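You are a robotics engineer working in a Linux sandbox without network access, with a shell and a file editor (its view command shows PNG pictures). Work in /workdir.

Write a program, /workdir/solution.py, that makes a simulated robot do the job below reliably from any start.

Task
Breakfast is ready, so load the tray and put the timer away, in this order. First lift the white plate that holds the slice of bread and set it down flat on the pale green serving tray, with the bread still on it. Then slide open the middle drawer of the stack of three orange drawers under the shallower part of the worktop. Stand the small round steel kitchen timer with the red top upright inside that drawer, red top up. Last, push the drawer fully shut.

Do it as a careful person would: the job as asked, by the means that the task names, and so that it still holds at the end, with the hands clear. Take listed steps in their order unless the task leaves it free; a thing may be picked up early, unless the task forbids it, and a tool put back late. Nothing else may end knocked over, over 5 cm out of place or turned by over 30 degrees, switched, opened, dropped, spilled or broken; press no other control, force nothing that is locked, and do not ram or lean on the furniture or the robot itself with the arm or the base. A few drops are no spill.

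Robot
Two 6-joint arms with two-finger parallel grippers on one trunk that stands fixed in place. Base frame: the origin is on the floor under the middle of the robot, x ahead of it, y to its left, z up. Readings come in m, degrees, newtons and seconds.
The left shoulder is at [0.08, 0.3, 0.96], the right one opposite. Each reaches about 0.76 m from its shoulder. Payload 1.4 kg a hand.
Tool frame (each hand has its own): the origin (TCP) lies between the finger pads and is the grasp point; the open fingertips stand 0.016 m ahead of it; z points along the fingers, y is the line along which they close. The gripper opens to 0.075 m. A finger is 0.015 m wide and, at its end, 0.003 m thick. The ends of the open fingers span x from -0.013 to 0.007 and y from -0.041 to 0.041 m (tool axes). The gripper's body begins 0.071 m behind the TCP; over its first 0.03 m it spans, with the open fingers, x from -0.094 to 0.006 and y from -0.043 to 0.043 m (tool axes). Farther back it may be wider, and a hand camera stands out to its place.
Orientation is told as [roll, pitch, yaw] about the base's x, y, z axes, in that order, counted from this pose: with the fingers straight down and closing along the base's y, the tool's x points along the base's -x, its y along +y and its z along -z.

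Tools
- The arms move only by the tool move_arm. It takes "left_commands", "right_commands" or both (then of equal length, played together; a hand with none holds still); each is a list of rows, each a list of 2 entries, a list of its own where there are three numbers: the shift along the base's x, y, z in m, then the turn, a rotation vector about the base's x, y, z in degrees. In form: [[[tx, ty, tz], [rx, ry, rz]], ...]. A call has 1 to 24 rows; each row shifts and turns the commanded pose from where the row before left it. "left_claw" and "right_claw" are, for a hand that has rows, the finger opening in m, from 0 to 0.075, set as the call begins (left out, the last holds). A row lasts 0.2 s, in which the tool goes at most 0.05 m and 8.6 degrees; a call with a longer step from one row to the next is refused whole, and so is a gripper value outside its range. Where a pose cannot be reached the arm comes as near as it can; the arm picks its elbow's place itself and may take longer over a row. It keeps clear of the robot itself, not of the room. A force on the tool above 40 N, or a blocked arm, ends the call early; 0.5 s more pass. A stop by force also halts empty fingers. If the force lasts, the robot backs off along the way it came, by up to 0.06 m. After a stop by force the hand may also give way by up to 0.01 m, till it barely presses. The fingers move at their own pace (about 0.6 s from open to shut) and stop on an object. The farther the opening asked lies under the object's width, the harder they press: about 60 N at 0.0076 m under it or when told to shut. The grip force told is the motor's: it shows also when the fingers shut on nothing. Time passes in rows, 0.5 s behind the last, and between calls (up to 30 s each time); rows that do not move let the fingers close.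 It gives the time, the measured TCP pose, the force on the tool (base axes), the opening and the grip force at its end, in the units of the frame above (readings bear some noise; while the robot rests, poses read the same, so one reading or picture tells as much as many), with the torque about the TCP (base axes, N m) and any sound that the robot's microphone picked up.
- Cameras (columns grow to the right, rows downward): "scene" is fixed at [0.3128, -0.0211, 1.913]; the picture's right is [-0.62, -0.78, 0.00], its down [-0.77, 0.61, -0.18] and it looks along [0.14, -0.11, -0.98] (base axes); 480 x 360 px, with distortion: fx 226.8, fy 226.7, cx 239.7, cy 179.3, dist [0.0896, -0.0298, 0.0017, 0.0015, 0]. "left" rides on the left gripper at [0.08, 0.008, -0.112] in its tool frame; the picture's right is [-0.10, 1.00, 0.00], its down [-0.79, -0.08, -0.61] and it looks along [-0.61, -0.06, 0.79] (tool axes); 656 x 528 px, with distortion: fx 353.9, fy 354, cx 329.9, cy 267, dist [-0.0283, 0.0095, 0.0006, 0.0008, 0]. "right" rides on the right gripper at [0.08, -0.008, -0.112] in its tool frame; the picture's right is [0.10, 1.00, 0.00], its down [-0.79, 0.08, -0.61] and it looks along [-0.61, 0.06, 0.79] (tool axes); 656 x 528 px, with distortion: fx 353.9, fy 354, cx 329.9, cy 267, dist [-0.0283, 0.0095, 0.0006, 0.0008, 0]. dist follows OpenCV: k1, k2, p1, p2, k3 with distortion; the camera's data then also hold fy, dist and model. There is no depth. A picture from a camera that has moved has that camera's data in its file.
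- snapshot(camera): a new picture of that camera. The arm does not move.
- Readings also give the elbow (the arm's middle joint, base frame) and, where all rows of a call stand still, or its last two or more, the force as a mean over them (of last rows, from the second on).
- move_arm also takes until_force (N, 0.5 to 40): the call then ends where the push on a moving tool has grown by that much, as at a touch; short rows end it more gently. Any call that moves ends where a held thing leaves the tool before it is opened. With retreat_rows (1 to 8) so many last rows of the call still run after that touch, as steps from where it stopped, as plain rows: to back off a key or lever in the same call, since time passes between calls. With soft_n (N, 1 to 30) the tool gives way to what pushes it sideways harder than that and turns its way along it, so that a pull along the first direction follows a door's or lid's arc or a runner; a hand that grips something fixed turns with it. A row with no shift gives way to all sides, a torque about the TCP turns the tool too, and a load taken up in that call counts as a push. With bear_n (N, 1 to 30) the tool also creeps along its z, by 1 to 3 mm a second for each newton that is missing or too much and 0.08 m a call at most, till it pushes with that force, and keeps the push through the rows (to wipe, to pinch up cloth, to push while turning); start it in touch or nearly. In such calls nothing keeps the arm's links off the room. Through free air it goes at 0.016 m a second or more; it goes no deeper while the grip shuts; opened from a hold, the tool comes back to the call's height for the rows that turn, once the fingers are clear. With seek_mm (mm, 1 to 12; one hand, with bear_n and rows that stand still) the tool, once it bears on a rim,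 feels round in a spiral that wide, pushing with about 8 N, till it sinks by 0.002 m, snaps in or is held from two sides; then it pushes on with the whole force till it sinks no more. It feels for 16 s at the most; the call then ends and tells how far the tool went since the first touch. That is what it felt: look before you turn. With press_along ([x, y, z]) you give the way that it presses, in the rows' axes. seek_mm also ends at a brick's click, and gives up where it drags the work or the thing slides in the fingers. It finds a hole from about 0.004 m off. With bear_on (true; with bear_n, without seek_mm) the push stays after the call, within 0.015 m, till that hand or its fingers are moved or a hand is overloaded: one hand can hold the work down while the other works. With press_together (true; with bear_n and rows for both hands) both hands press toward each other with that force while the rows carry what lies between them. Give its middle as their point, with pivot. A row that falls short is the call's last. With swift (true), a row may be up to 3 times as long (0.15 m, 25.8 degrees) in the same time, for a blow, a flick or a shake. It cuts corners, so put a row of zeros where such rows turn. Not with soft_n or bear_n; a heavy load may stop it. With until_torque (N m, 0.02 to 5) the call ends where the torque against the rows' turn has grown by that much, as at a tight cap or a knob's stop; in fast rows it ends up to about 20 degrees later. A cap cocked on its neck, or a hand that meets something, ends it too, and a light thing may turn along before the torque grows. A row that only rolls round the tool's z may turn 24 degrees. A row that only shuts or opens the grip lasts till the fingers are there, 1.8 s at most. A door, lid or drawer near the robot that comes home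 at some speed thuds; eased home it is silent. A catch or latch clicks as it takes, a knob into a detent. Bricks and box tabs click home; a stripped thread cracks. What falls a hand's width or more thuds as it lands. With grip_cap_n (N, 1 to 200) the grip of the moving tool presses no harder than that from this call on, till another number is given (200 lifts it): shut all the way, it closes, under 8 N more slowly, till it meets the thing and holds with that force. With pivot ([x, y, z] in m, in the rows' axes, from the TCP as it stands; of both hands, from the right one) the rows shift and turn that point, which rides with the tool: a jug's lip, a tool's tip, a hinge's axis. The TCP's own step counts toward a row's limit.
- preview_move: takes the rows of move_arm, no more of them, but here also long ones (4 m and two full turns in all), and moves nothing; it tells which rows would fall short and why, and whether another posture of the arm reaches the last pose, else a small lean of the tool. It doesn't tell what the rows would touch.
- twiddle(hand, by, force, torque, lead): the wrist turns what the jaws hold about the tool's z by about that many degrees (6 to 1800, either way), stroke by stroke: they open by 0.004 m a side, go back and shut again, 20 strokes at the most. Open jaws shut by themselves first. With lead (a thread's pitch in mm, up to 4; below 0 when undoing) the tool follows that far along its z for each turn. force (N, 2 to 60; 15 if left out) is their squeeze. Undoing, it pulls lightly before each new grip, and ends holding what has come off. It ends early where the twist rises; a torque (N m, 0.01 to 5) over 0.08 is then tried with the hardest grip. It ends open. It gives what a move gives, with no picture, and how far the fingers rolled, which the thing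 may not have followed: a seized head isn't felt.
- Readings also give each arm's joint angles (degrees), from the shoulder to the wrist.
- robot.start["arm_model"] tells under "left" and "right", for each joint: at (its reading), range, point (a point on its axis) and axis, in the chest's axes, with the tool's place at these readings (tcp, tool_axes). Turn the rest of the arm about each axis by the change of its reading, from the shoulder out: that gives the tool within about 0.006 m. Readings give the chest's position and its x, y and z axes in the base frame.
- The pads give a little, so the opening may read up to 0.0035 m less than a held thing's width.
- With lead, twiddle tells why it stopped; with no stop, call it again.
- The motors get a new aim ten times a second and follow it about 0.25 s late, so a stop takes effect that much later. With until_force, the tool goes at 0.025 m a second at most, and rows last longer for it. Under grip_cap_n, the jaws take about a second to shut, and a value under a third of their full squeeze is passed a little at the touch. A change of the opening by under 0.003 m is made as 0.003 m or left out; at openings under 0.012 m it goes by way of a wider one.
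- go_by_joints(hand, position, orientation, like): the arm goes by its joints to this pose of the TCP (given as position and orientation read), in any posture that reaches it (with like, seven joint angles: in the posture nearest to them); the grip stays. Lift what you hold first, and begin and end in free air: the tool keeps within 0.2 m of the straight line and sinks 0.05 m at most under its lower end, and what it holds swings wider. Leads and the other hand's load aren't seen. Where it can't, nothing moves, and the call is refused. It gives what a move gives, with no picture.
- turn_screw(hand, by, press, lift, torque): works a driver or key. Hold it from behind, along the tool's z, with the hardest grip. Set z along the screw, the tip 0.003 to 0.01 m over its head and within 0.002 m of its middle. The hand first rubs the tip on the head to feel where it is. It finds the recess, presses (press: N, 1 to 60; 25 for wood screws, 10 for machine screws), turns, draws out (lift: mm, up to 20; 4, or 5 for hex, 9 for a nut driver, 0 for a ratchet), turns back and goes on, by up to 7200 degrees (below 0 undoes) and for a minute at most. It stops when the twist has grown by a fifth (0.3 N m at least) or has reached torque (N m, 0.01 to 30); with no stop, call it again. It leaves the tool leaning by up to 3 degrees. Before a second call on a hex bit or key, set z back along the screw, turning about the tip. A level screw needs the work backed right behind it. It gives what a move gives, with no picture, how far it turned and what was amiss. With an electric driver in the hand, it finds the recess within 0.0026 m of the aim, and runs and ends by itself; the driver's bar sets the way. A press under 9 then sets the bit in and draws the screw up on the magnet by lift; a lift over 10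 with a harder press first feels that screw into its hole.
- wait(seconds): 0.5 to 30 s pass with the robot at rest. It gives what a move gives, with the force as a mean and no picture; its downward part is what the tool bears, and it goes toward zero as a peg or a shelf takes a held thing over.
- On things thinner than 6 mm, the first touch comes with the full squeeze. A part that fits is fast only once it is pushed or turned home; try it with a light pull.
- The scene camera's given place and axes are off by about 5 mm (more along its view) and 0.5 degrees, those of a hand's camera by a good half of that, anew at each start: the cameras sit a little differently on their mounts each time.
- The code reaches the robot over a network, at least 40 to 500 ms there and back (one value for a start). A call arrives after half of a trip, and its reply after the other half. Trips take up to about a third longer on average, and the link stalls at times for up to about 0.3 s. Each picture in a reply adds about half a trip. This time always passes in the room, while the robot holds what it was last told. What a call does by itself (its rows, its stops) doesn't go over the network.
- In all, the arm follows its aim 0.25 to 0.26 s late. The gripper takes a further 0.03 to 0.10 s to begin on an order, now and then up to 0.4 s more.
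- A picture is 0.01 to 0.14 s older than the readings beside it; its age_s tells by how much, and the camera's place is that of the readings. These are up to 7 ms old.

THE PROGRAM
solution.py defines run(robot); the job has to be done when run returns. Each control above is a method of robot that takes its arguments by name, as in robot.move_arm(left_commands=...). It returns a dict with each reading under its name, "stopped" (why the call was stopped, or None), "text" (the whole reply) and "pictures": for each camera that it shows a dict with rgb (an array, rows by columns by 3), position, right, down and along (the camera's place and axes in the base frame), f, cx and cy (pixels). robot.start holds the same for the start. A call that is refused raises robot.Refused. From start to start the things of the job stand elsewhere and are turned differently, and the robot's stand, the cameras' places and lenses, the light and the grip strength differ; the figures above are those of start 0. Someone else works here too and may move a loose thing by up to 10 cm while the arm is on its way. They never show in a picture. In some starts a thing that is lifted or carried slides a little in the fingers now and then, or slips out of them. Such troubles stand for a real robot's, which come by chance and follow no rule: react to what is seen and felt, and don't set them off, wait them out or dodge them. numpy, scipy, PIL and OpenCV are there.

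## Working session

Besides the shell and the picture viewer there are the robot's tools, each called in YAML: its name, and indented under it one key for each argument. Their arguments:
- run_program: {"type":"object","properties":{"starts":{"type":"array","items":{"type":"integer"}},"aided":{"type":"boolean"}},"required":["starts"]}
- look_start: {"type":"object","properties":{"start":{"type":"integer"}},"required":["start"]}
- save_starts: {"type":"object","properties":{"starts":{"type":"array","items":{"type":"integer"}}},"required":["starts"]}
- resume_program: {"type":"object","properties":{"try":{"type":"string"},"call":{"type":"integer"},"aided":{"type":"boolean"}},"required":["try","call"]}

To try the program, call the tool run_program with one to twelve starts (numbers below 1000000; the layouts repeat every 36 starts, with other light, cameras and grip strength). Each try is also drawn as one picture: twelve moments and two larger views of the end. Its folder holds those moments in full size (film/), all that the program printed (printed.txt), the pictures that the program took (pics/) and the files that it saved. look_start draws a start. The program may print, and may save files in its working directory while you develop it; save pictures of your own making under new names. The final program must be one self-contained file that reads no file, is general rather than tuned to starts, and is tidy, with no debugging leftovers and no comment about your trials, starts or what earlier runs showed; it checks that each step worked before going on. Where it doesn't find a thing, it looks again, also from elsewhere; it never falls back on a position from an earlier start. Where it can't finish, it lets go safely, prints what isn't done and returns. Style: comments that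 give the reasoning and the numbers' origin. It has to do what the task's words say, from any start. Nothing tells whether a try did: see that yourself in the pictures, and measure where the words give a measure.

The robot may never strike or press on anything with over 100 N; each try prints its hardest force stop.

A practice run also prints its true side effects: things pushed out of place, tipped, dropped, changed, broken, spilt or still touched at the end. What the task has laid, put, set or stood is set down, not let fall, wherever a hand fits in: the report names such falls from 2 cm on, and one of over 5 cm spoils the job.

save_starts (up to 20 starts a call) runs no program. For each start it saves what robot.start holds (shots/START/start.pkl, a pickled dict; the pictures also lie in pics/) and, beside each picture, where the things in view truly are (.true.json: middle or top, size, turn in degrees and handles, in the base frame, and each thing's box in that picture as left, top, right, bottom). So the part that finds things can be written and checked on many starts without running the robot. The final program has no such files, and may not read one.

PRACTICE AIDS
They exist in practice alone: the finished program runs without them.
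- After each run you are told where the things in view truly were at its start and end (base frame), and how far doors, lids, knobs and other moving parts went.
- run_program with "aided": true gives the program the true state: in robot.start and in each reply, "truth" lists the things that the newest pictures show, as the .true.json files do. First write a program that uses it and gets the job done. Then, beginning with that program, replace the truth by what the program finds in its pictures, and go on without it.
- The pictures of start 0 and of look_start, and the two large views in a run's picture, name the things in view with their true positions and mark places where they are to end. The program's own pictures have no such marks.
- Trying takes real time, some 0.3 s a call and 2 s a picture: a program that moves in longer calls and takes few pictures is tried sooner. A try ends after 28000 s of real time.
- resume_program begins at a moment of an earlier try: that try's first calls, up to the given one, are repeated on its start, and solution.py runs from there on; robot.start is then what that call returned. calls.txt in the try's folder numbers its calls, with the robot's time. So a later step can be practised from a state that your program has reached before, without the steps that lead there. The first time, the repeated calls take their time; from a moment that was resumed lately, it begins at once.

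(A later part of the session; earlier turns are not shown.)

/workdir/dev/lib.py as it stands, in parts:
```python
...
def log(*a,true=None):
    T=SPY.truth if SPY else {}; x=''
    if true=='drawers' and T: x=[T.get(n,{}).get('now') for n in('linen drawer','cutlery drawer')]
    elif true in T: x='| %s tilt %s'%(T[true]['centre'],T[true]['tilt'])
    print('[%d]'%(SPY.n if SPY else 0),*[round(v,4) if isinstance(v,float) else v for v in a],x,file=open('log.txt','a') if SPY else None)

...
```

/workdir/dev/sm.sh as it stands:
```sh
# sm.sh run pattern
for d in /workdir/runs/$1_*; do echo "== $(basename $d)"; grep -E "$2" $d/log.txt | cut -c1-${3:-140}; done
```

run_program:
  starts: [4004,4036,4041,4042,4043,4045,4046,4047,4048,4049,4050,4051]
  aided: true

```text
start 4004: the program ran to its end; ended at 317 s after 199 calls; force stops 0; side effects: none; picture: runs/054_start4004/film.png
truly, at the start (base frame, m): side plate middle [0.65, -0.26, 0.924], turned -90.0 degrees; serving tray top [0.662, -0.571, 0.917], turned 1.0 degrees; linen drawer middle [0.813, 0.142, 0.535], slid to 0.0 (shut 0.0, open 0.4); kitchen timer middle [0.495, -0.16, 0.931], turned -90.0 degrees; dial middle [0.495, -0.16, 0.962], turned to 0.0 degrees (shut 0.0, open 355.0); slice of bread middle [0.649, -0.26, 0.927]; disposal switch middle [0.63, 0.433, 0.77], turned to -7.0 degrees (shut -7.0, open 7.0); utensil drawer middle [0.657, -0.383, 0.767], slid to 0.0 (shut 0.0, open 0.4); serving tray middle [0.662, -0.571, 0.923], turned 0.0 degrees
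truly, at the end (base frame, m): side plate middle [0.696, -0.558, 0.927], turned -102.0 degrees; serving tray top [0.662, -0.571, 0.917], turned 1.0 degrees; linen drawer middle [0.813, 0.142, 0.535], slid to 0.0 (shut 0.0, open 0.4); kitchen timer middle [0.872, 0.158, 0.47], turned -90.0 degrees
truly, parts that move: linen drawer slides from 0 (shut) to 400 (open) mm: 0 at the start, 0 to 343.9 on the way, 0 at the end; dial turns from 0 (shut) to 355 (open) degrees: 0 at the start, 0 to 0 on the way, 0 at the end; disposal switch turns from -7 (shut) to 7 (open) degrees: -7 at the start, -7 to -7 on the way, -7 at the end; utensil drawer slides from 0 (shut) to 400 (open) mm: 0 at the start, 0 to 0 on the way, 0 at the end; kettle switch turns from 0 (shut) to 14 (open) degrees: 0 at the start, 0 to 0 on the way, 0 at the end; tea drawer slides from 0 (shut) to 400 (open) mm: 0 at the start, 0 to 0 on the way, 0 at the end; kitchen scale tare button slides from 0 (shut) to 2 (open) mm: -0 at the start, -0 to -0 on the way, -0 at the end; kettle lid turns from 0 (shut) to 82 (open) degrees: -0 at the start, -0 to -0 on the way, -0 at the end

start 4036: the program ran to its end; ended at 387 s after 197 calls; force stops 0; side effects: none; picture: runs/054_start4036/film.png
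truly, at the start (base frame, m): side plate middle [0.65, -0.26, 0.924], turned -90.0 degrees; serving tray top [0.643, -0.574, 0.917], turned 5.0 degrees; linen drawer middle [0.813, 0.142, 0.535], slid to 0.0 (shut 0.0, open 0.4); kitchen timer middle [0.495, -0.16, 0.931], turned -90.0 degrees; dial middle [0.495, -0.16, 0.962], turned to 0.0 degrees (shut 0.0, open 355.0); slice of bread middle [0.649, -0.26, 0.927]; disposal switch middle [0.63, 0.433, 0.77], turned to -7.0 degrees (shut -7.0, open 7.0); utensil drawer middle [0.657, -0.383, 0.767], slid to 0.0 (shut 0.0, open 0.4); serving tray middle [0.643, -0.574, 0.923], turned 4.0 degrees
truly, at the end (base frame, m): side plate middle [0.683, -0.561, 0.927], turned -105.0 degrees; serving tray top [0.643, -0.574, 0.917], turned 5.0 degrees; linen drawer middle [0.813, 0.142, 0.535], slid to 0.0 (shut 0.0, open 0.4); kitchen timer middle [0.854, 0.156, 0.47], turned -91.0 degrees
truly, parts that move: linen drawer slides from 0 (shut) to 400 (open) mm: 0 at the start, 0 to 339.8 on the way, 0 at the end; dial turns from 0 (shut) to 355 (open) degrees: 0 at the start, 0 to 1 on the way, 1 at the end; disposal switch turns from -7 (shut) to 7 (open) degrees: -7 at the start, -7 to -7 on the way, -7 at the end; utensil drawer slides from 0 (shut) to 400 (open) mm: 0 at the start, 0 to 0 on the way, 0 at the end; kettle switch turns from 0 (shut) to 14 (open) degrees: 0 at the start, 0 to 0 on the way, 0 at the end; tea drawer slides from 0 (shut) to 400 (open) mm: 0 at the start, 0 to 0 on the way, 0 at the end; cutlery drawer slides from 0 (shut) to 400 (open) mm: 0 at the start, 0 to 0 on the way, -0 at the end; pan drawer slides from 0 (shut) to 400 (open) mm: 0 at the start, 0 to 0 on the way, 0 at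 the end

start 4041: the program ran to its end; ended at 399 s after 239 calls; force stops 1, the hardest at 40 N; side effects: none; picture: runs/054_start4041/film.png
truly, at the start (base frame, m): side plate middle [0.65, -0.16, 0.924], turned -90.0 degrees; serving tray top [0.622, -0.48, 0.917], turned -7.0 degrees; linen drawer middle [0.813, 0.242, 0.535], slid to 0.0 (shut 0.0, open 0.4); kitchen timer middle [0.495, -0.06, 0.931], turned -90.0 degrees; dial middle [0.495, -0.06, 0.962], turned to 0.0 degrees (shut 0.0, open 355.0); disposal switch middle [0.63, 0.533, 0.77], turned to -7.0 degrees (shut -7.0, open 7.0); serving tray middle [0.622, -0.48, 0.923], turned -8.0 degrees; utensil drawer middle [0.657, -0.283, 0.767], slid to 0.0 (shut 0.0, open 0.4); slice of bread middle [0.649, -0.16, 0.927]; cutlery drawer middle [0.816, 0.242, 0.767], slid to 0.0 (shut 0.0, open 0.4)
truly, at the end (base frame, m): side plate middle [0.655, -0.484, 0.927], turned -108.0 degrees; serving tray top [0.622, -0.48, 0.917], turned -7.0 degrees; linen drawer middle [0.813, 0.242, 0.535], slid to -0.0 (shut 0.0, open 0.4); kitchen timer middle [0.904, 0.241, 0.47], turned -43.0 degrees
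truly, parts that move: linen drawer slides from 0 (shut) to 400 (open) mm: 0 at the start, 0 to 357.3 on the way, -0 at the end; dial turns from 0 (shut) to 355 (open) degrees: 0 at the start, 0 to 0 on the way, 0 at the end; disposal switch turns from -7 (shut) to 7 (open) degrees: -7 at the start, -7 to -7 on the way, -7 at the end; utensil drawer slides from 0 (shut) to 400 (open) mm: 0 at the start, 0 to 0 on the way, 0 at the end; cutlery drawer slides from 0 (shut) to 400 (open) mm: 0 at the start, 0 to 0.3 on the way, -0 at the end; kettle switch turns from 0 (shut) to 14 (open) degrees: 0 at the start, 0 to 0 on the way, 0 at the end; tea drawer slides from 0 (shut) to 400 (open) mm: 0 at the start, 0 to 0 on the way, 0 at the end; pan drawer slides from 0 (shut) to 400 (open) mm: 0 at the start, 0 to 0 on the way, 0 at the end

start 4042: the program ran to its end; ended at 309 s after 202 calls; force stops 0; side effects: none; picture: runs/054_start4042/film.png
truly, at the start (base frame, m): side plate middle [0.65, -0.26, 0.924], turned -90.0 degrees; serving tray top [0.65, -0.574, 0.917], turned -6.0 degrees; linen drawer middle [0.813, 0.142, 0.535], slid to 0.0 (shut 0.0, open 0.4); kitchen timer middle [0.495, -0.16, 0.931], turned -90.0 degrees; dial middle [0.495, -0.16, 0.962], turned to 0.0 degrees (shut 0.0, open 355.0); slice of bread middle [0.649, -0.26, 0.927]; disposal switch middle [0.63, 0.433, 0.77], turned to -7.0 degrees (shut -7.0, open 7.0); utensil drawer middle [0.657, -0.383, 0.767], slid to 0.0 (shut 0.0, open 0.4); serving tray middle [0.65, -0.574, 0.923], turned -7.0 degrees
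truly, at the end (base frame, m): side plate middle [0.686, -0.576, 0.927], turned -109.0 degrees; serving tray top [0.65, -0.574, 0.917], turned -6.0 degrees; linen drawer middle [0.813, 0.142, 0.535], slid to 0.0 (shut 0.0, open 0.4); kitchen timer middle [0.868, 0.147, 0.47], turned -90.0 degrees
truly, parts that move: linen drawer slides from 0 (shut) to 400 (open) mm: 0 at the start, 0 to 343.7 on the way, 0 at the end; dial turns from 0 (shut) to 355 (open) degrees: 0 at the start, 0 to 0.8 on the way, 0.8 at the end; disposal switch turns from -7 (shut) to 7 (open) degrees: -7 at the start, -7 to -7 on the way, -7 at the end; utensil drawer slides from 0 (shut) to 400 (open) mm: 0 at the start, 0 to 0 on the way, 0 at the end; kettle switch turns from 0 (shut) to 14 (open) degrees: 0 at the start, 0 to 0 on the way, 0 at the end; tea drawer slides from 0 (shut) to 400 (open) mm: 0 at the start, 0 to 0 on the way, 0 at the end; cutlery drawer slides from 0 (shut) to 400 (open) mm: 0 at the start, 0 to 0 on the way, -0 at the end; pan drawer slides from 0 (shut) to 400 (open) mm: 0 at the start, 0 to 0 on the way, 0 at the end

start 4043: the program ran to its end; ended at 338 s after 194 calls; force stops 0; side effects: none; picture: runs/054_start4043/film.png
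truly, at the start (base frame, m): side plate middle [0.65, -0.26, 0.924], turned -90.0 degrees; serving tray top [0.683, -0.543, 0.917], turned -175.0 degrees; linen drawer middle [0.813, 0.142, 0.535], slid to 0.0 (shut 0.0, open 0.4); kitchen timer middle [0.495, -0.16, 0.931], turned -90.0 degrees; dial middle [0.495, -0.16, 0.962], turned to 0.0 degrees (shut 0.0, open 355.0); slice of bread middle [0.649, -0.26, 0.927]; disposal switch middle [0.63, 0.433, 0.77], turned to -7.0 degrees (shut -7.0, open 7.0); utensil drawer middle [0.657, -0.383, 0.767], slid to 0.0 (shut 0.0, open 0.4); serving tray middle [0.683, -0.543, 0.923], turned -176.0 degrees
truly, at the end (base frame, m): side plate middle [0.72, -0.531, 0.927], turned -107.0 degrees; serving tray top [0.683, -0.543, 0.917], turned -175.0 degrees; linen drawer middle [0.813, 0.142, 0.535], slid to 0.0 (shut 0.0, open 0.4); kitchen timer middle [0.884, 0.14, 0.47], turned -89.0 degrees
truly, parts that move: linen drawer slides from 0 (shut) to 400 (open) mm: 0 at the start, 0 to 345.3 on the way, 0 at the end; dial turns from 0 (shut) to 355 (open) degrees: 0 at the start, 0 to 0.1 on the way, 0 at the end; disposal switch turns from -7 (shut) to 7 (open) degrees: -7 at the start, -7 to -7 on the way, -7 at the end; utensil drawer slides from 0 (shut) to 400 (open) mm: 0 at the start, 0 to 0 on the way, 0 at the end; kettle switch turns from 0 (shut) to 14 (open) degrees: 0 at the start, 0 to 0 on the way, 0 at the end; tea drawer slides from 0 (shut) to 400 (open) mm: 0 at the start, 0 to 0 on the way, 0 at the end; kettle lid turns from 0 (shut) to 82 (open) degrees: -0 at the start, -0 to -0 on the way, -0 at the end; cutlery drawer slides from 0 (shut) to 400 (open) mm: 0 at the start, 0 to 0 on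 the way, -0 at the end

start 4045: the program ran to its end; ended at 364 s after 216 calls; force stops 0; side effects: none; picture: runs/054_start4045/film.png
truly, at the start (base frame, m): side plate middle [0.7, -0.21, 0.924], turned -90.0 degrees; serving tray top [0.711, -0.534, 0.917], turned 13.0 degrees; linen drawer middle [0.863, 0.192, 0.535], slid to 0.0 (shut 0.0, open 0.4); kitchen timer middle [0.545, -0.11, 0.931], turned -90.0 degrees; dial middle [0.545, -0.11, 0.962], turned to 0.0 degrees (shut 0.0, open 355.0); slice of bread middle [0.699, -0.21, 0.927]; utensil drawer middle [0.707, -0.333, 0.767], slid to 0.0 (shut 0.0, open 0.4); disposal switch middle [0.68, 0.483, 0.77], turned to -7.0 degrees (shut -7.0, open 7.0); serving tray middle [0.711, -0.534, 0.923], turned 12.0 degrees
truly, at the end (base frame, m): side plate middle [0.744, -0.522, 0.927], turned -99.0 degrees; serving tray top [0.711, -0.534, 0.917], turned 13.0 degrees; linen drawer middle [0.863, 0.192, 0.535], slid to 0.0 (shut 0.0, open 0.4); kitchen timer middle [0.957, 0.188, 0.47], turned -61.0 degrees
truly, parts that move: linen drawer slides from 0 (shut) to 400 (open) mm: 0 at the start, 0 to 371.7 on the way, 0 at the end; dial turns from 0 (shut) to 355 (open) degrees: 0 at the start, 0 to 0.7 on the way, 0.7 at the end; utensil drawer slides from 0 (shut) to 400 (open) mm: 0 at the start, 0 to 0 on the way, 0 at the end; disposal switch turns from -7 (shut) to 7 (open) degrees: -7 at the start, -7 to -7 on the way, -7 at the end; kettle switch turns from 0 (shut) to 14 (open) degrees: 0 at the start, 0 to 0 on the way, 0 at the end; tea drawer slides from 0 (shut) to 400 (open) mm: 0 at the start, 0 to 0 on the way, 0 at the end; kitchen scale tare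 button slides from 0 (shut) to 2 (open) mm: -0 at the start, -0 to -0 on the way, -0 at the end; cutlery drawer slides from 0 (shut) to 400 (open) mm: 0 at the start, 0 to 0 on the way, -0 at the end

start 4046: the program ran to its end; ended at 299 s after 192 calls; force stops 0; side effects: none; picture: runs/054_start4046/film.png
truly, at the start (base frame, m): side plate middle [0.65, -0.21, 0.924], turned -90.0 degrees; serving tray top [0.656, -0.503, 0.917], turned -177.0 degrees; linen drawer middle [0.813, 0.192, 0.535], slid to 0.0 (shut 0.0, open 0.4); kitchen timer middle [0.495, -0.11, 0.931], turned -90.0 degrees; dial middle [0.495, -0.11, 0.962], turned to 0.0 degrees (shut 0.0, open 355.0); slice of bread middle [0.649, -0.21, 0.927]; utensil drawer middle [0.657, -0.333, 0.767], slid to 0.0 (shut 0.0, open 0.4); serving tray middle [0.656, -0.503, 0.923], turned -178.0 degrees; cutlery drawer middle [0.816, 0.192, 0.767], slid to 0.0 (shut 0.0, open 0.4)
truly, at the end (base frame, m): side plate middle [0.7, -0.499, 0.927], turned -107.0 degrees; serving tray top [0.656, -0.503, 0.917], turned -177.0 degrees; linen drawer middle [0.813, 0.192, 0.535], slid to 0.0 (shut 0.0, open 0.4); kitchen timer middle [0.872, 0.204, 0.47], turned -60.0 degrees
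truly, parts that move: linen drawer slides from 0 (shut) to 400 (open) mm: 0 at the start, 0 to 350.2 on the way, 0 at the end; dial turns from 0 (shut) to 355 (open) degrees: 0 at the start, 0 to 0 on the way, 0 at the end; utensil drawer slides from 0 (shut) to 400 (open) mm: 0 at the start, 0 to 0 on the way, 0 at the end; cutlery drawer slides from 0 (shut) to 400 (open) mm: 0 at the start, 0 to 0 on the way, -0 at the end; kettle switch turns from 0 (shut) to 14 (open) degrees: 0 at the start, 0 to 0 on the way, 0 at the end; tea drawer slides from 0 (shut) to 400 (open) mm: 0 at the start, 0 to 0 on the way, 0 at the end; kettle lid turns from 0 (shut) to 82 (open) degrees: -0 at the start, -0 to -0 on the way, -0 at the end; disposal switch turns from -7 (shut) to 7 (open) degrees: -7 at the start, -7 to -7 on the way, -7 at the end

start 4047: the program ran to its end; ended at 329 s after 181 calls; force stops 0; side effects: none; picture: runs/054_start4047/film.png
truly, at the start (base frame, m): side plate middle [0.75, -0.06, 0.924], turned -90.0 degrees; serving tray top [0.719, -0.346, 0.917], turned 179.0 degrees; linen drawer middle [0.913, 0.342, 0.535], slid to 0.0 (shut 0.0, open 0.4); kitchen timer middle [0.595, 0.04, 0.931], turned -90.0 degrees; serving tray middle [0.719, -0.346, 0.923], turned 178.0 degrees; dial middle [0.595, 0.04, 0.962], turned to 0.0 degrees (shut 0.0, open 355.0); utensil drawer middle [0.757, -0.183, 0.767], slid to 0.0 (shut 0.0, open 0.4); slice of bread middle [0.749, -0.06, 0.927]
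truly, at the end (base frame, m): side plate middle [0.763, -0.34, 0.927], turned -107.0 degrees; serving tray top [0.719, -0.346, 0.917], turned 179.0 degrees; linen drawer middle [0.913, 0.342, 0.535], slid to 0.0 (shut 0.0, open 0.4); kitchen timer middle [0.915, 0.391, 0.47], turned 11.0 degrees
truly, parts that move: linen drawer slides from 0 (shut) to 400 (open) mm: 0 at the start, 0 to 381.6 on the way, 0 at the end; dial turns from 0 (shut) to 355 (open) degrees: 0 at the start, 0 to 0 on the way, 0 at the end; utensil drawer slides from 0 (shut) to 400 (open) mm: 0 at the start, 0 to 0 on the way, 0 at the end; kettle switch turns from 0 (shut) to 14 (open) degrees: 0 at the start, 0 to 0 on the way, 0 at the end; tea drawer slides from 0 (shut) to 400 (open) mm: 0 at the start, 0 to 0 on the way, 0 at the end; kitchen scale tare button slides from 0 (shut) to 2 (open) mm: -0 at the start, -0 to -0 on the way, -0 at the end; cutlery drawer slides from 0 (shut) to 400 (open) mm: 0 at the start, 0 to 0 on the way, -0 at the end; disposal switch turns from -7 (shut) to 7 (open) degrees: -7 at the start, -7 to -7 on the way, -7 at the end

start 4048: the program ran to its end; ended at 343 s after 221 calls; force stops 0; side effects: none; picture: runs/054_start4048/film.png
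truly, at the start (base frame, m): side plate middle [0.65, -0.26, 0.924], turned -90.0 degrees; serving tray top [0.665, -0.558, 0.917], turned -5.0 degrees; linen drawer middle [0.813, 0.142, 0.535], slid to 0.0 (shut 0.0, open 0.4); kitchen timer middle [0.495, -0.16, 0.931], turned -90.0 degrees; dial middle [0.495, -0.16, 0.962], turned to 0.0 degrees (shut 0.0, open 355.0); slice of bread middle [0.649, -0.26, 0.927]; utensil drawer middle [0.657, -0.383, 0.767], slid to 0.0 (shut 0.0, open 0.4); serving tray middle [0.665, -0.558, 0.923], turned -6.0 degrees
truly, at the end (base frame, m): side plate middle [0.674, -0.555, 0.927], turned -107.0 degrees; serving tray top [0.664, -0.558, 0.917], turned -5.0 degrees; linen drawer middle [0.813, 0.142, 0.535], slid to -0.0 (shut 0.0, open 0.4); kitchen timer middle [0.872, 0.133, 0.47], turned -91.0 degrees
truly, parts that move: linen drawer slides from 0 (shut) to 400 (open) mm: 0 at the start, 0 to 339.3 on the way, -0 at the end; dial turns from 0 (shut) to 355 (open) degrees: 0 at the start, 0 to 0 on the way, 0 at the end; utensil drawer slides from 0 (shut) to 400 (open) mm: 0 at the start, 0 to 0 on the way, 0 at the end; kettle switch turns from 0 (shut) to 14 (open) degrees: 0 at the start, 0 to 0 on the way, 0 at the end; tea drawer slides from 0 (shut) to 400 (open) mm: 0 at the start, 0 to 0 on the way, 0 at the end; disposal switch turns from -7 (shut) to 7 (open) degrees: -7 at the start, -7 to -7 on the way, -7 at the end; cutlery drawer slides from 0 (shut) to 400 (open) mm: 0 at the start, 0 to 0 on the way, -0 at the end; pan drawer slides from 0 (shut) to 400 (open) mm: 0 at the start, 0 to 0 on the way, 0 at the end

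start 4049: the program ran to its end; ended at 318 s after 198 calls; force stops 0; side effects: none; picture: runs/054_start4049/film.png
truly, at the start (base frame, m): side plate middle [0.65, -0.26, 0.924], turned -90.0 degrees; serving tray top [0.652, -0.61, 0.917], turned -178.0 degrees; linen drawer middle [0.813, 0.142, 0.535], slid to 0.0 (shut 0.0, open 0.4); kitchen timer middle [0.495, -0.16, 0.931], turned -90.0 degrees; dial middle [0.495, -0.16, 0.962], turned to 0.0 degrees (shut 0.0, open 355.0); slice of bread middle [0.649, -0.26, 0.927]; utensil drawer middle [0.657, -0.383, 0.767], slid to 0.0 (shut 0.0, open 0.4); serving tray middle [0.652, -0.61, 0.923], turned -179.0 degrees
truly, at the end (base frame, m): side plate middle [0.687, -0.607, 0.927], turned -109.0 degrees; serving tray top [0.652, -0.61, 0.917], turned -178.0 degrees; linen drawer middle [0.813, 0.142, 0.535], slid to -0.0 (shut 0.0, open 0.4); kitchen timer middle [0.873, 0.142, 0.47], turned -91.0 degrees
truly, parts that move: linen drawer slides from 0 (shut) to 400 (open) mm: 0 at the start, 0 to 346.5 on the way, -0 at the end; dial turns from 0 (shut) to 355 (open) degrees: 0 at the start, 0 to 0.2 on the way, 0 at the end; utensil drawer slides from 0 (shut) to 400 (open) mm: 0 at the start, 0 to 0 on the way, 0 at the end; kettle switch turns from 0 (shut) to 14 (open) degrees: 0 at the start, 0 to 0 on the way, 0 at the end; tea drawer slides from 0 (shut) to 400 (open) mm: 0 at the start, 0 to 0 on the way, 0 at the end; kitchen scale tare button slides from 0 (shut) to 2 (open) mm: -0 at the start, -0 to -0 on the way, -0 at the end; disposal switch turns from -7 (shut) to 7 (open) degrees: -7 at the start, -7 to -7 on the way, -7 at the end; cutlery drawer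 slides from 0 (shut) to 400 (open) mm: 0 at the start, 0 to 0 on the way, -0 at the end

start 4050: the program ran to its end; ended at 301 s after 196 calls; force stops 0; side effects: none; picture: runs/054_start4050/film.png
truly, at the start (base frame, m): side plate middle [0.65, -0.26, 0.924], turned -90.0 degrees; serving tray top [0.671, -0.617, 0.917], turned 4.0 degrees; linen drawer middle [0.813, 0.142, 0.535], slid to 0.0 (shut 0.0, open 0.4); kitchen timer middle [0.495, -0.16, 0.931], turned -90.0 degrees; dial middle [0.495, -0.16, 0.962], turned to 0.0 degrees (shut 0.0, open 355.0); slice of bread middle [0.649, -0.26, 0.927]; utensil drawer middle [0.657, -0.383, 0.767], slid to 0.0 (shut 0.0, open 0.4); serving tray middle [0.671, -0.617, 0.923], turned 3.0 degrees
truly, at the end (base frame, m): side plate middle [0.712, -0.608, 0.927], turned -103.0 degrees; serving tray top [0.671, -0.617, 0.917], turned 4.0 degrees; linen drawer middle [0.813, 0.142, 0.535], slid to 0.0 (shut 0.0, open 0.4); kitchen timer middle [0.87, 0.131, 0.47], turned -92.0 degrees
truly, parts that move: linen drawer slides from 0 (shut) to 400 (open) mm: 0 at the start, 0 to 348.2 on the way, 0 at the end; dial turns from 0 (shut) to 355 (open) degrees: 0 at the start, 0 to 0.6 on the way, 0.6 at the end; utensil drawer slides from 0 (shut) to 400 (open) mm: 0 at the start, 0 to 0 on the way, 0 at the end; kettle switch turns from 0 (shut) to 14 (open) degrees: 0 at the start, 0 to 0 on the way, 0 at the end; tea drawer slides from 0 (shut) to 400 (open) mm: 0 at the start, 0 to 0 on the way, 0 at the end; kitchen scale tare button slides from 0 (shut) to 2 (open) mm: -0 at the start, -0 to -0 on the way, -0 at the end; kettle lid turns from 0 (shut) to 82 (open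) degrees: -0 at the start, -0 to -0 on the way, -0 at the end; disposal switch turns from -7 (shut) to 7 (open) degrees: -7 at the start, -7 to -7 on the way, -7 at the end

start 4051: the program ran to its end; ended at 358 s after 219 calls; force stops 0; side effects: none; picture: runs/054_start4051/film.png
truly, at the start (base frame, m): side plate middle [0.65, -0.16, 0.924], turned -90.0 degrees; serving tray top [0.627, -0.48, 0.917], turned -5.0 degrees; linen drawer middle [0.813, 0.242, 0.535], slid to 0.0 (shut 0.0, open 0.4); kitchen timer middle [0.495, -0.06, 0.931], turned -90.0 degrees; dial middle [0.495, -0.06, 0.962], turned to 0.0 degrees (shut 0.0, open 355.0); disposal switch middle [0.63, 0.533, 0.77], turned to -7.0 degrees (shut -7.0, open 7.0); serving tray middle [0.627, -0.48, 0.923], turned -6.0 degrees; utensil drawer middle [0.657, -0.283, 0.767], slid to 0.0 (shut 0.0, open 0.4); slice of bread middle [0.649, -0.16, 0.927]; cutlery drawer middle [0.816, 0.242, 0.767], slid to 0.0 (shut 0.0, open 0.4)
truly, at the end (base frame, m): side plate middle [0.672, -0.481, 0.927], turned -108.0 degrees; serving tray top [0.627, -0.48, 0.917], turned -5.0 degrees; linen drawer middle [0.813, 0.242, 0.535], slid to 0.0 (shut 0.0, open 0.4); kitchen timer middle [0.858, 0.248, 0.47], turned -46.0 degrees
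truly, parts that move: linen drawer slides from 0 (shut) to 400 (open) mm: 0 at the start, 0 to 338.5 on the way, 0 at the end; dial turns from 0 (shut) to 355 (open) degrees: 0 at the start, 0 to 0 on the way, 0 at the end; disposal switch turns from -7 (shut) to 7 (open) degrees: -7 at the start, -7 to -7 on the way, -7 at the end; utensil drawer slides from 0 (shut) to 400 (open) mm: 0 at the start, 0 to 0 on the way, 0 at the end; cutlery drawer slides from 0 (shut) to 400 (open) mm: 0 at the start, 0 to 0 on the way, -0 at the end; kettle switch turns from 0 (shut) to 14 (open) degrees: 0 at the start, 0 to 0 on the way, 0 at the end
```

```bash
cd /workdir/dev; bash sm.sh 054 'STOP|leant|seek|plan timer|plan relay' 130; cat ../runs/054_*/printed.txt | tail
```

```text
== 054_start4004
[108] plan timer [ 0.0478 -0.0592  0.914 ] [0. 0. 1.] 39/36 l(-46,50)>(-46,50) l0 
== 054_start4036
[101] plan timer [ 0.0483 -0.0563  0.914 ] [0. 0. 1.] 39/36 l(-46,50)>(-46,50) l0 
== 054_start4041
[63] STOP stopped in row 3 (left hand): the force on the tool passed its limit at 40 N (the readings are from after the stop); the
[93] plan timer [ 0.0449 -0.0609  0.914 ] [0. 0. 1.] 39/39 l(-47,40)>(-2,40) l0 
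[105] plan timer [ 0.0974 -0.1435  0.914 ] [0. 0. 1.] -35/37 l(-47,50)>(-32,50) l0 
[105] plan relay 39/39 r(13,25)>(28,25) l0 
[140] plan timer [ 0.0512 -0.0602  0.914 ] [0. 0. 1.] 39/39 l(-32,40)>(-2,40) l0 
== 054_start4042
[106] plan timer [ 0.0489 -0.0505  0.914 ] [0. 0. 1.] 39/37 l(-46,50)>(-46,50) l0 
== 054_start4043
[111] plan timer [ 0.0465 -0.0535  0.914 ] [0. 0. 1.] 37/37 l(-46,50)>(-46,50) l0 
== 054_start4045
[115] plan timer [ 0.046  -0.0483  0.914 ] [0. 0. 1.] 29/39 l(-45,50)>(-15,50) l0 
== 054_start4046
[98] plan timer [ 0.044  -0.0581  0.914 ] [0. 0. 1.] 39/39 l(-46,45)>(-16,45) l0 
== 054_start4047
[90] plan timer [ 0.0474 -0.0538  0.914 ] [0. 0. 1.] 39/31 l(-32,45)>(73,45) l0 
== 054_start4048
[118] plan timer [ 0.0463 -0.0472  0.914 ] [0. 0. 1.] 39/37 l(-45,50)>(-45,50) l0 
== 054_start4049
[99] plan timer [ 0.0437 -0.0506  0.914 ] [0. 0. 1.] 28/37 l(-46,50)>(-46,50) l0 
== 054_start4050
[99] plan timer [ 0.0451 -0.0502  0.914 ] [0. 0. 1.] 36/37 l(-45,50)>(-45,50) l0 
== 054_start4051
[126] plan timer [ 0.0458 -0.0582  0.914 ] [0. 0. 1.] 39/39 l(-45,40)>(0,40) l0 
```

```bash
cd /workdir/runs/054_start4041; grep -v -E 'feel' log.txt | sed -n '/plan drawer/,/squeeze/p' | cut -c1-120; grep -A1 -E '^(6[1-4]) ' trace.txt | cut -c1-170
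```

```text
[35] plan drawer ('left', 0.24900000000000003, -90) 0.0227 
[35] pull 0.37 0 
[35] travel left [-16.  77. 116. -74.  12.  83.] direct 
[43] front [0.1556 0.2499 0.6478] [-9.0, 0.8, 7.7] [-0.0, 0.0]
[60] slit [0.177  0.2498 0.6865] 0.0214 [-12.1, 0.7, 7.2] [0.0, -0.0]
[61] top [0.175  0.2487 0.6842] False [2.0, -0.7, 4.3] [0.0, -0.0]
[61]    step 61.5 [0.175  0.2487 0.6842] [2.0, -0.7, 4.3] [0.0, -0.0]
[62]    step 57.9001 [0.1757 0.2495 0.6845] [-1.1, -2.0, -1.3] [0.0003, -0.0]
[63] STOP stopped in row 3 (left hand): the force on the tool passed its limit at 40 N (the readings are from after the 
[63]    step 56.2009 [0.1745 0.249  0.6852] [0.8, -0.2, -1.1] [0.0028, 0.0003]
[64]    step 51.8011 [0.1721 0.2487 0.684 ] [4.3, -1.5, -2.7] [0.005, -0.0]
[65]    step 47.6007 [0.1711 0.2484 0.682 ] [-3.6, -0.8, 1.3] [0.0078, -0.0]
[66]    step 43.1008 [0.1694 0.2483 0.6801] [-4.0, -0.4, 3.1] [0.0106, -0.0]
[67]    step 38.4001 [0.1671 0.2481 0.6791] [-5.3, -1.3, 3.6] [0.0132, -0.0]
[68]    step 33.6 [0.1644 0.2482 0.6781] [-5.8, -0.7, 3.2] [0.0154, -0.0]
[69] flat [0.1667 0.2481 0.6895] [-3.0, 1.6, 5.3] [0.0156, -0.0]
[70] in [0.1756 0.249  0.6871] [-5.3, 0.7, 4.3] [0.015, -0.0]
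[71] top [0.1727 0.2472 0.6775] True [-3.9, 0.8, 6.4] [0.015, -0.0]
[71]    step 60.6 [0.1727 0.2472 0.6775] [-3.9, 0.8, 6.4] [0.015, -0.0]
[72]    step 56.3005 [0.1734 0.2492 0.6766] [0.8, -0.1, -0.1] [0.015, -0.0]
[73]    step 52.1011 [0.1738 0.2485 0.6749] [0.5, -0.2, -0.7] [0.0151, -0.0]
[74]    step 47.6051 [0.1744 0.2488 0.6725] [0.3, -0.7, -0.1] [0.0151, -0.0]
[75]    step 43.5023 [0.173  0.2476 0.6713] [0.4, 0.1, -0.2] [0.0154, -0.0]
[76]    step 39.0017 [0.1703 0.2491 0.6696] [-5.4, -0.4, 3.3] [0.0172, -0.0]
[77]    step 34.1001 [0.167  0.2492 0.668 ] [-2.1, -0.1, 1.7] [0.0194, -0.0]
[78]    step 28.9006 [0.1635 0.2492 0.6659] [-6.9, 0.2, 4.7] [0.0216, -0.0]
[79] lever [0.1578 0.2464 0.6678] [2.3, 0.1, 3.1] [0.0304, -0.0]
[80] lever [0.1094 0.246  0.6691] [2.6, -0.2, 0.8] [0.0766, -0.0]
[81] stood [0.1188 0.2498 0.6663] [-5.3, 0.0, 2.8] [0.0767, -0.0]
[82] deep [0.1203 0.2477 0.6641] [-4.6, 1.3, 2.6] [0.0767, -0.0]
[83] out [0.0271 0.2465 0.6541] 0.0366 4.5 [4.8, -1.6, 0.9] [0.1503, -0.0]
[84] out [-0.1573  0.2436  0.6557] -0.1534 3.4413 [3.8, -0.3, -1.2] [0.3229, -0.0]
[85] out [-0.1916  0.244   0.6558] -0.1934 3.004 [5.9, -0.1, -2.1] [0.3573, -0.0]
[87] squeeze 0.0297 59.2 0.3537 [0.3517, -0.0]
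61 move_arm left 3 t 90.5 p [0.6104, 0.242, 0.6589] q [13.6, 77.8, 0.0, 99.5, -58.3, 100.3, -84.5] F [2.0, -0.7, 4.3] w 0.075
   lag 0.040 [-0.023  0.005 -0.033] ang 5.8 [ 0.3  1.9  1.1  2.8 -1.2 -0.3] None
62 move_arm left 3 t 91.7 p [0.6096, 0.2427, 0.6612] q [13.5, 75.0, 0.0, 99.9, -52.3, 100.0, -83.8] F [-1.1, -2.0, -1.3] w 0.075
   lag 0.031 [-0.019  0.004 -0.025] ang 6.4 [ 0.4  0.2  1.   5.2 -1.5 -1.1] None
63 move_arm left 3 t 92.9 p [0.6077, 0.2422, 0.6629] q [13.7, 73.7, 0.0, 100.1, -49.4, 100.5, -83.4] F [0.8, -0.2, -1.1] w 0.075
   lag 0.028 [-0.018  0.004 -0.021] ang 8.0 [ 0.8 -1.1  0.6  8.3 -2.6 -1.1] STOP
64 move_arm left 3 t 94.1 p [0.6037, 0.2423, 0.6644] q [13.1, 70.7, 0.0, 100.8, -42.8, 98.2, -82.9] F [4.3, -1.5, -2.7] w 0.075
   lag 0.029 [-0.019  0.005 -0.021] ang 5.5 [ 0.2  0.3  0.9  4.3 -0.6 -0.9] None
```

```bash
cd /workdir/dev; cat > t21.py <<'E'
import glob,re,sys,numpy as np
for pat in sys.argv[1:]:
  for d in sorted(glob.glob('/workdir/runs/%s_*'%pat)):
    out=[]
    for l in open(d+'/log.txt'):
        m=re.match(r'\[\d+\] (grip|lifted|over|floor) ([\d.]+ )?\[(.*?)\].*\| (\[.*?\]) tilt (\d+)',l)
        if m and (m[1]!='grip' or float(m[2])>0.04):
            p=np.array(m[3].split(),float); c=np.array(eval(m[4]))
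            out.append('%s %s t%s'%(m[1][0],np.round((c-p)*1000).astype(int),m[5]))
        if 'left the tool' in l: out.append('SLIP')
    print(d[-13:],' | '.join(out))
E
python3 t21.py 054 049 043 044 | cut -c1-170
```

```text
054_start4004 g [ -1  11 -19] t0 | l [  0  12 -22] t0 | o [ -4   3 -17] t2 | f [ -1   6 -13] t3
054_start4036 g [-1  7 -7] t1 | l [ -3   5 -10] t1 | o [-4  4 -7] t1 | f [ 0  4 -8] t6
054_start4041 g [-6 -1 -3] t0 | l [-6 -1 -4] t1 | o [-4 -6 -5] t0 | f [-5 -4 -4] t1 | g [-9  0  1] t0 | l [-8  0  0] t0 | o [-8 -2  3] t1 | f [-6 -1  6] t2
054_start4042 g [ -6  16 -29] t0 | l [ -7  19 -29] t1 | o [ -9  10 -26] t3 | f [ -5  13 -22] t1
054_start4043 g [  7   5 -17] t0 | l [  3   9 -44] t1 | o [ -2   1 -42] t3 | f [  1  -1 -38] t4
054_start4045 g [-6 -6  3] t0 | l [-8 -7  1] t0 | o [-6 -4  6] t1 | f [-4 -1 10] t2
054_start4046 g [ -3   9 -11] t0 | l [ -4   6 -12] t1 | o [-7  1 -9] t1 | f [-4  4 -8] t4
054_start4047 g [-3  6 -9] t0 | l [ -3   5 -10] t0 | o [-1 -5 -8] t3 | f [ 0 -4 -7] t4
054_start4048 g [-14  -2   2] t0 | l [-14  -1   1] t0 | o [-10   2   0] t2 | f [-7  0  2] t2
054_start4049 g [-11  16 -26] t0 | l [-13  16 -27] t0 | o [-13  13 -22] t1 | f [-10  14 -19] t0
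054_start4050 g [-2  3 -9] t0 | l [ -1   5 -11] t1 | o [-2  2 -6] t1 | f [ 1  5 -9] t5
054_start4051 g [-2 -3 -1] t0 | l [-4 -5 -1] t1 | o [ 0 -1 -5] t4 | f [ 2  1 -2] t6
049_start2039 g [ -2   8 -13] t0 | l [ -6   9 -44] t0 | o [ -7   7 -39] t2 | f [ -4   7 -37] t2
049_start3044 g [-9  0 -8] t0 | l [-7  1 -9] t0 | o [-6 -8 -9] t4 | f [ -3  -2 -13] t10
049_start3049 g [-12   6  -2] t0 | l [-13   5  -3] t0 | o [-12   7   3] t1 | f [-10  10   4] t2
049_start3055 g [ -9   4 -10] t0 | l [-10   3 -10] t0 | o [ -8 -13  -7] t2 | f [ -5 -12  -5] t4
043_start2018 g [-3  6 -7] t0 | f [-2 -1 -4] t2
043_start2024 g [ -3  13 -18] t0 | f [ -2  10 -12] t2
043_start2027 g [  2  10 -18] t0 | f [  0   2 -15] t4
043_start2031 g [-8  3  3] t1 | f [-7  0  2] t4 | g [-11   5  -4] t0 | f [  0 -12 -41] t14
043_start2035 g [-10   2   2] t0 | f [-9  2  8] t2
043_start2037 g [  2  15 -23] t0 | f [  0   9 -16] t3
043_start2038 g [-6 -1  6] t0 | f [-3  2  8] t5
043_start2039 g [  1   6 -12] t0 | SLIP
043_start2041 g [-8  0 -3] t0 | f [-6  2  3] t3
043_start2047 g [-7  2 -4] t0 | f [-4  2 -1] t2
044_start3024 g [-6 -2 -1] t0 | f [-2  1  3] t2
044_start3025 g [ -9  13 -14] t0 | f [ -8 -20 -10] t1
044_start3027 g [0 0 1] t0 | f [ 1 -2 -1] t0
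044_start3028 g [-3  6 -7] t0 | f [-1  5 -3] t2
044_start3044 g [-5 -4 -4] t0 | SLIP
044_start3049 g [-7  3  0] t0 | SLIP
044_start3050 g [-10  -3  13] t0 | f [-8 -1 13] t9
044_start3051 g [-3  5 -8] t0 | f [-2  4 -5] t3
044_start3052 g [ -7   8 -11] t0 | f [-6  6 -4] t1
044_start3053 g [-5  3  3] t0 | f [-4  6  4] t5
044_start3055 g [-3  3 -5] t0 | SLIP
044_start3059 g [-2  4 -4] t0 | f [ -1  -5 -12] t4
```

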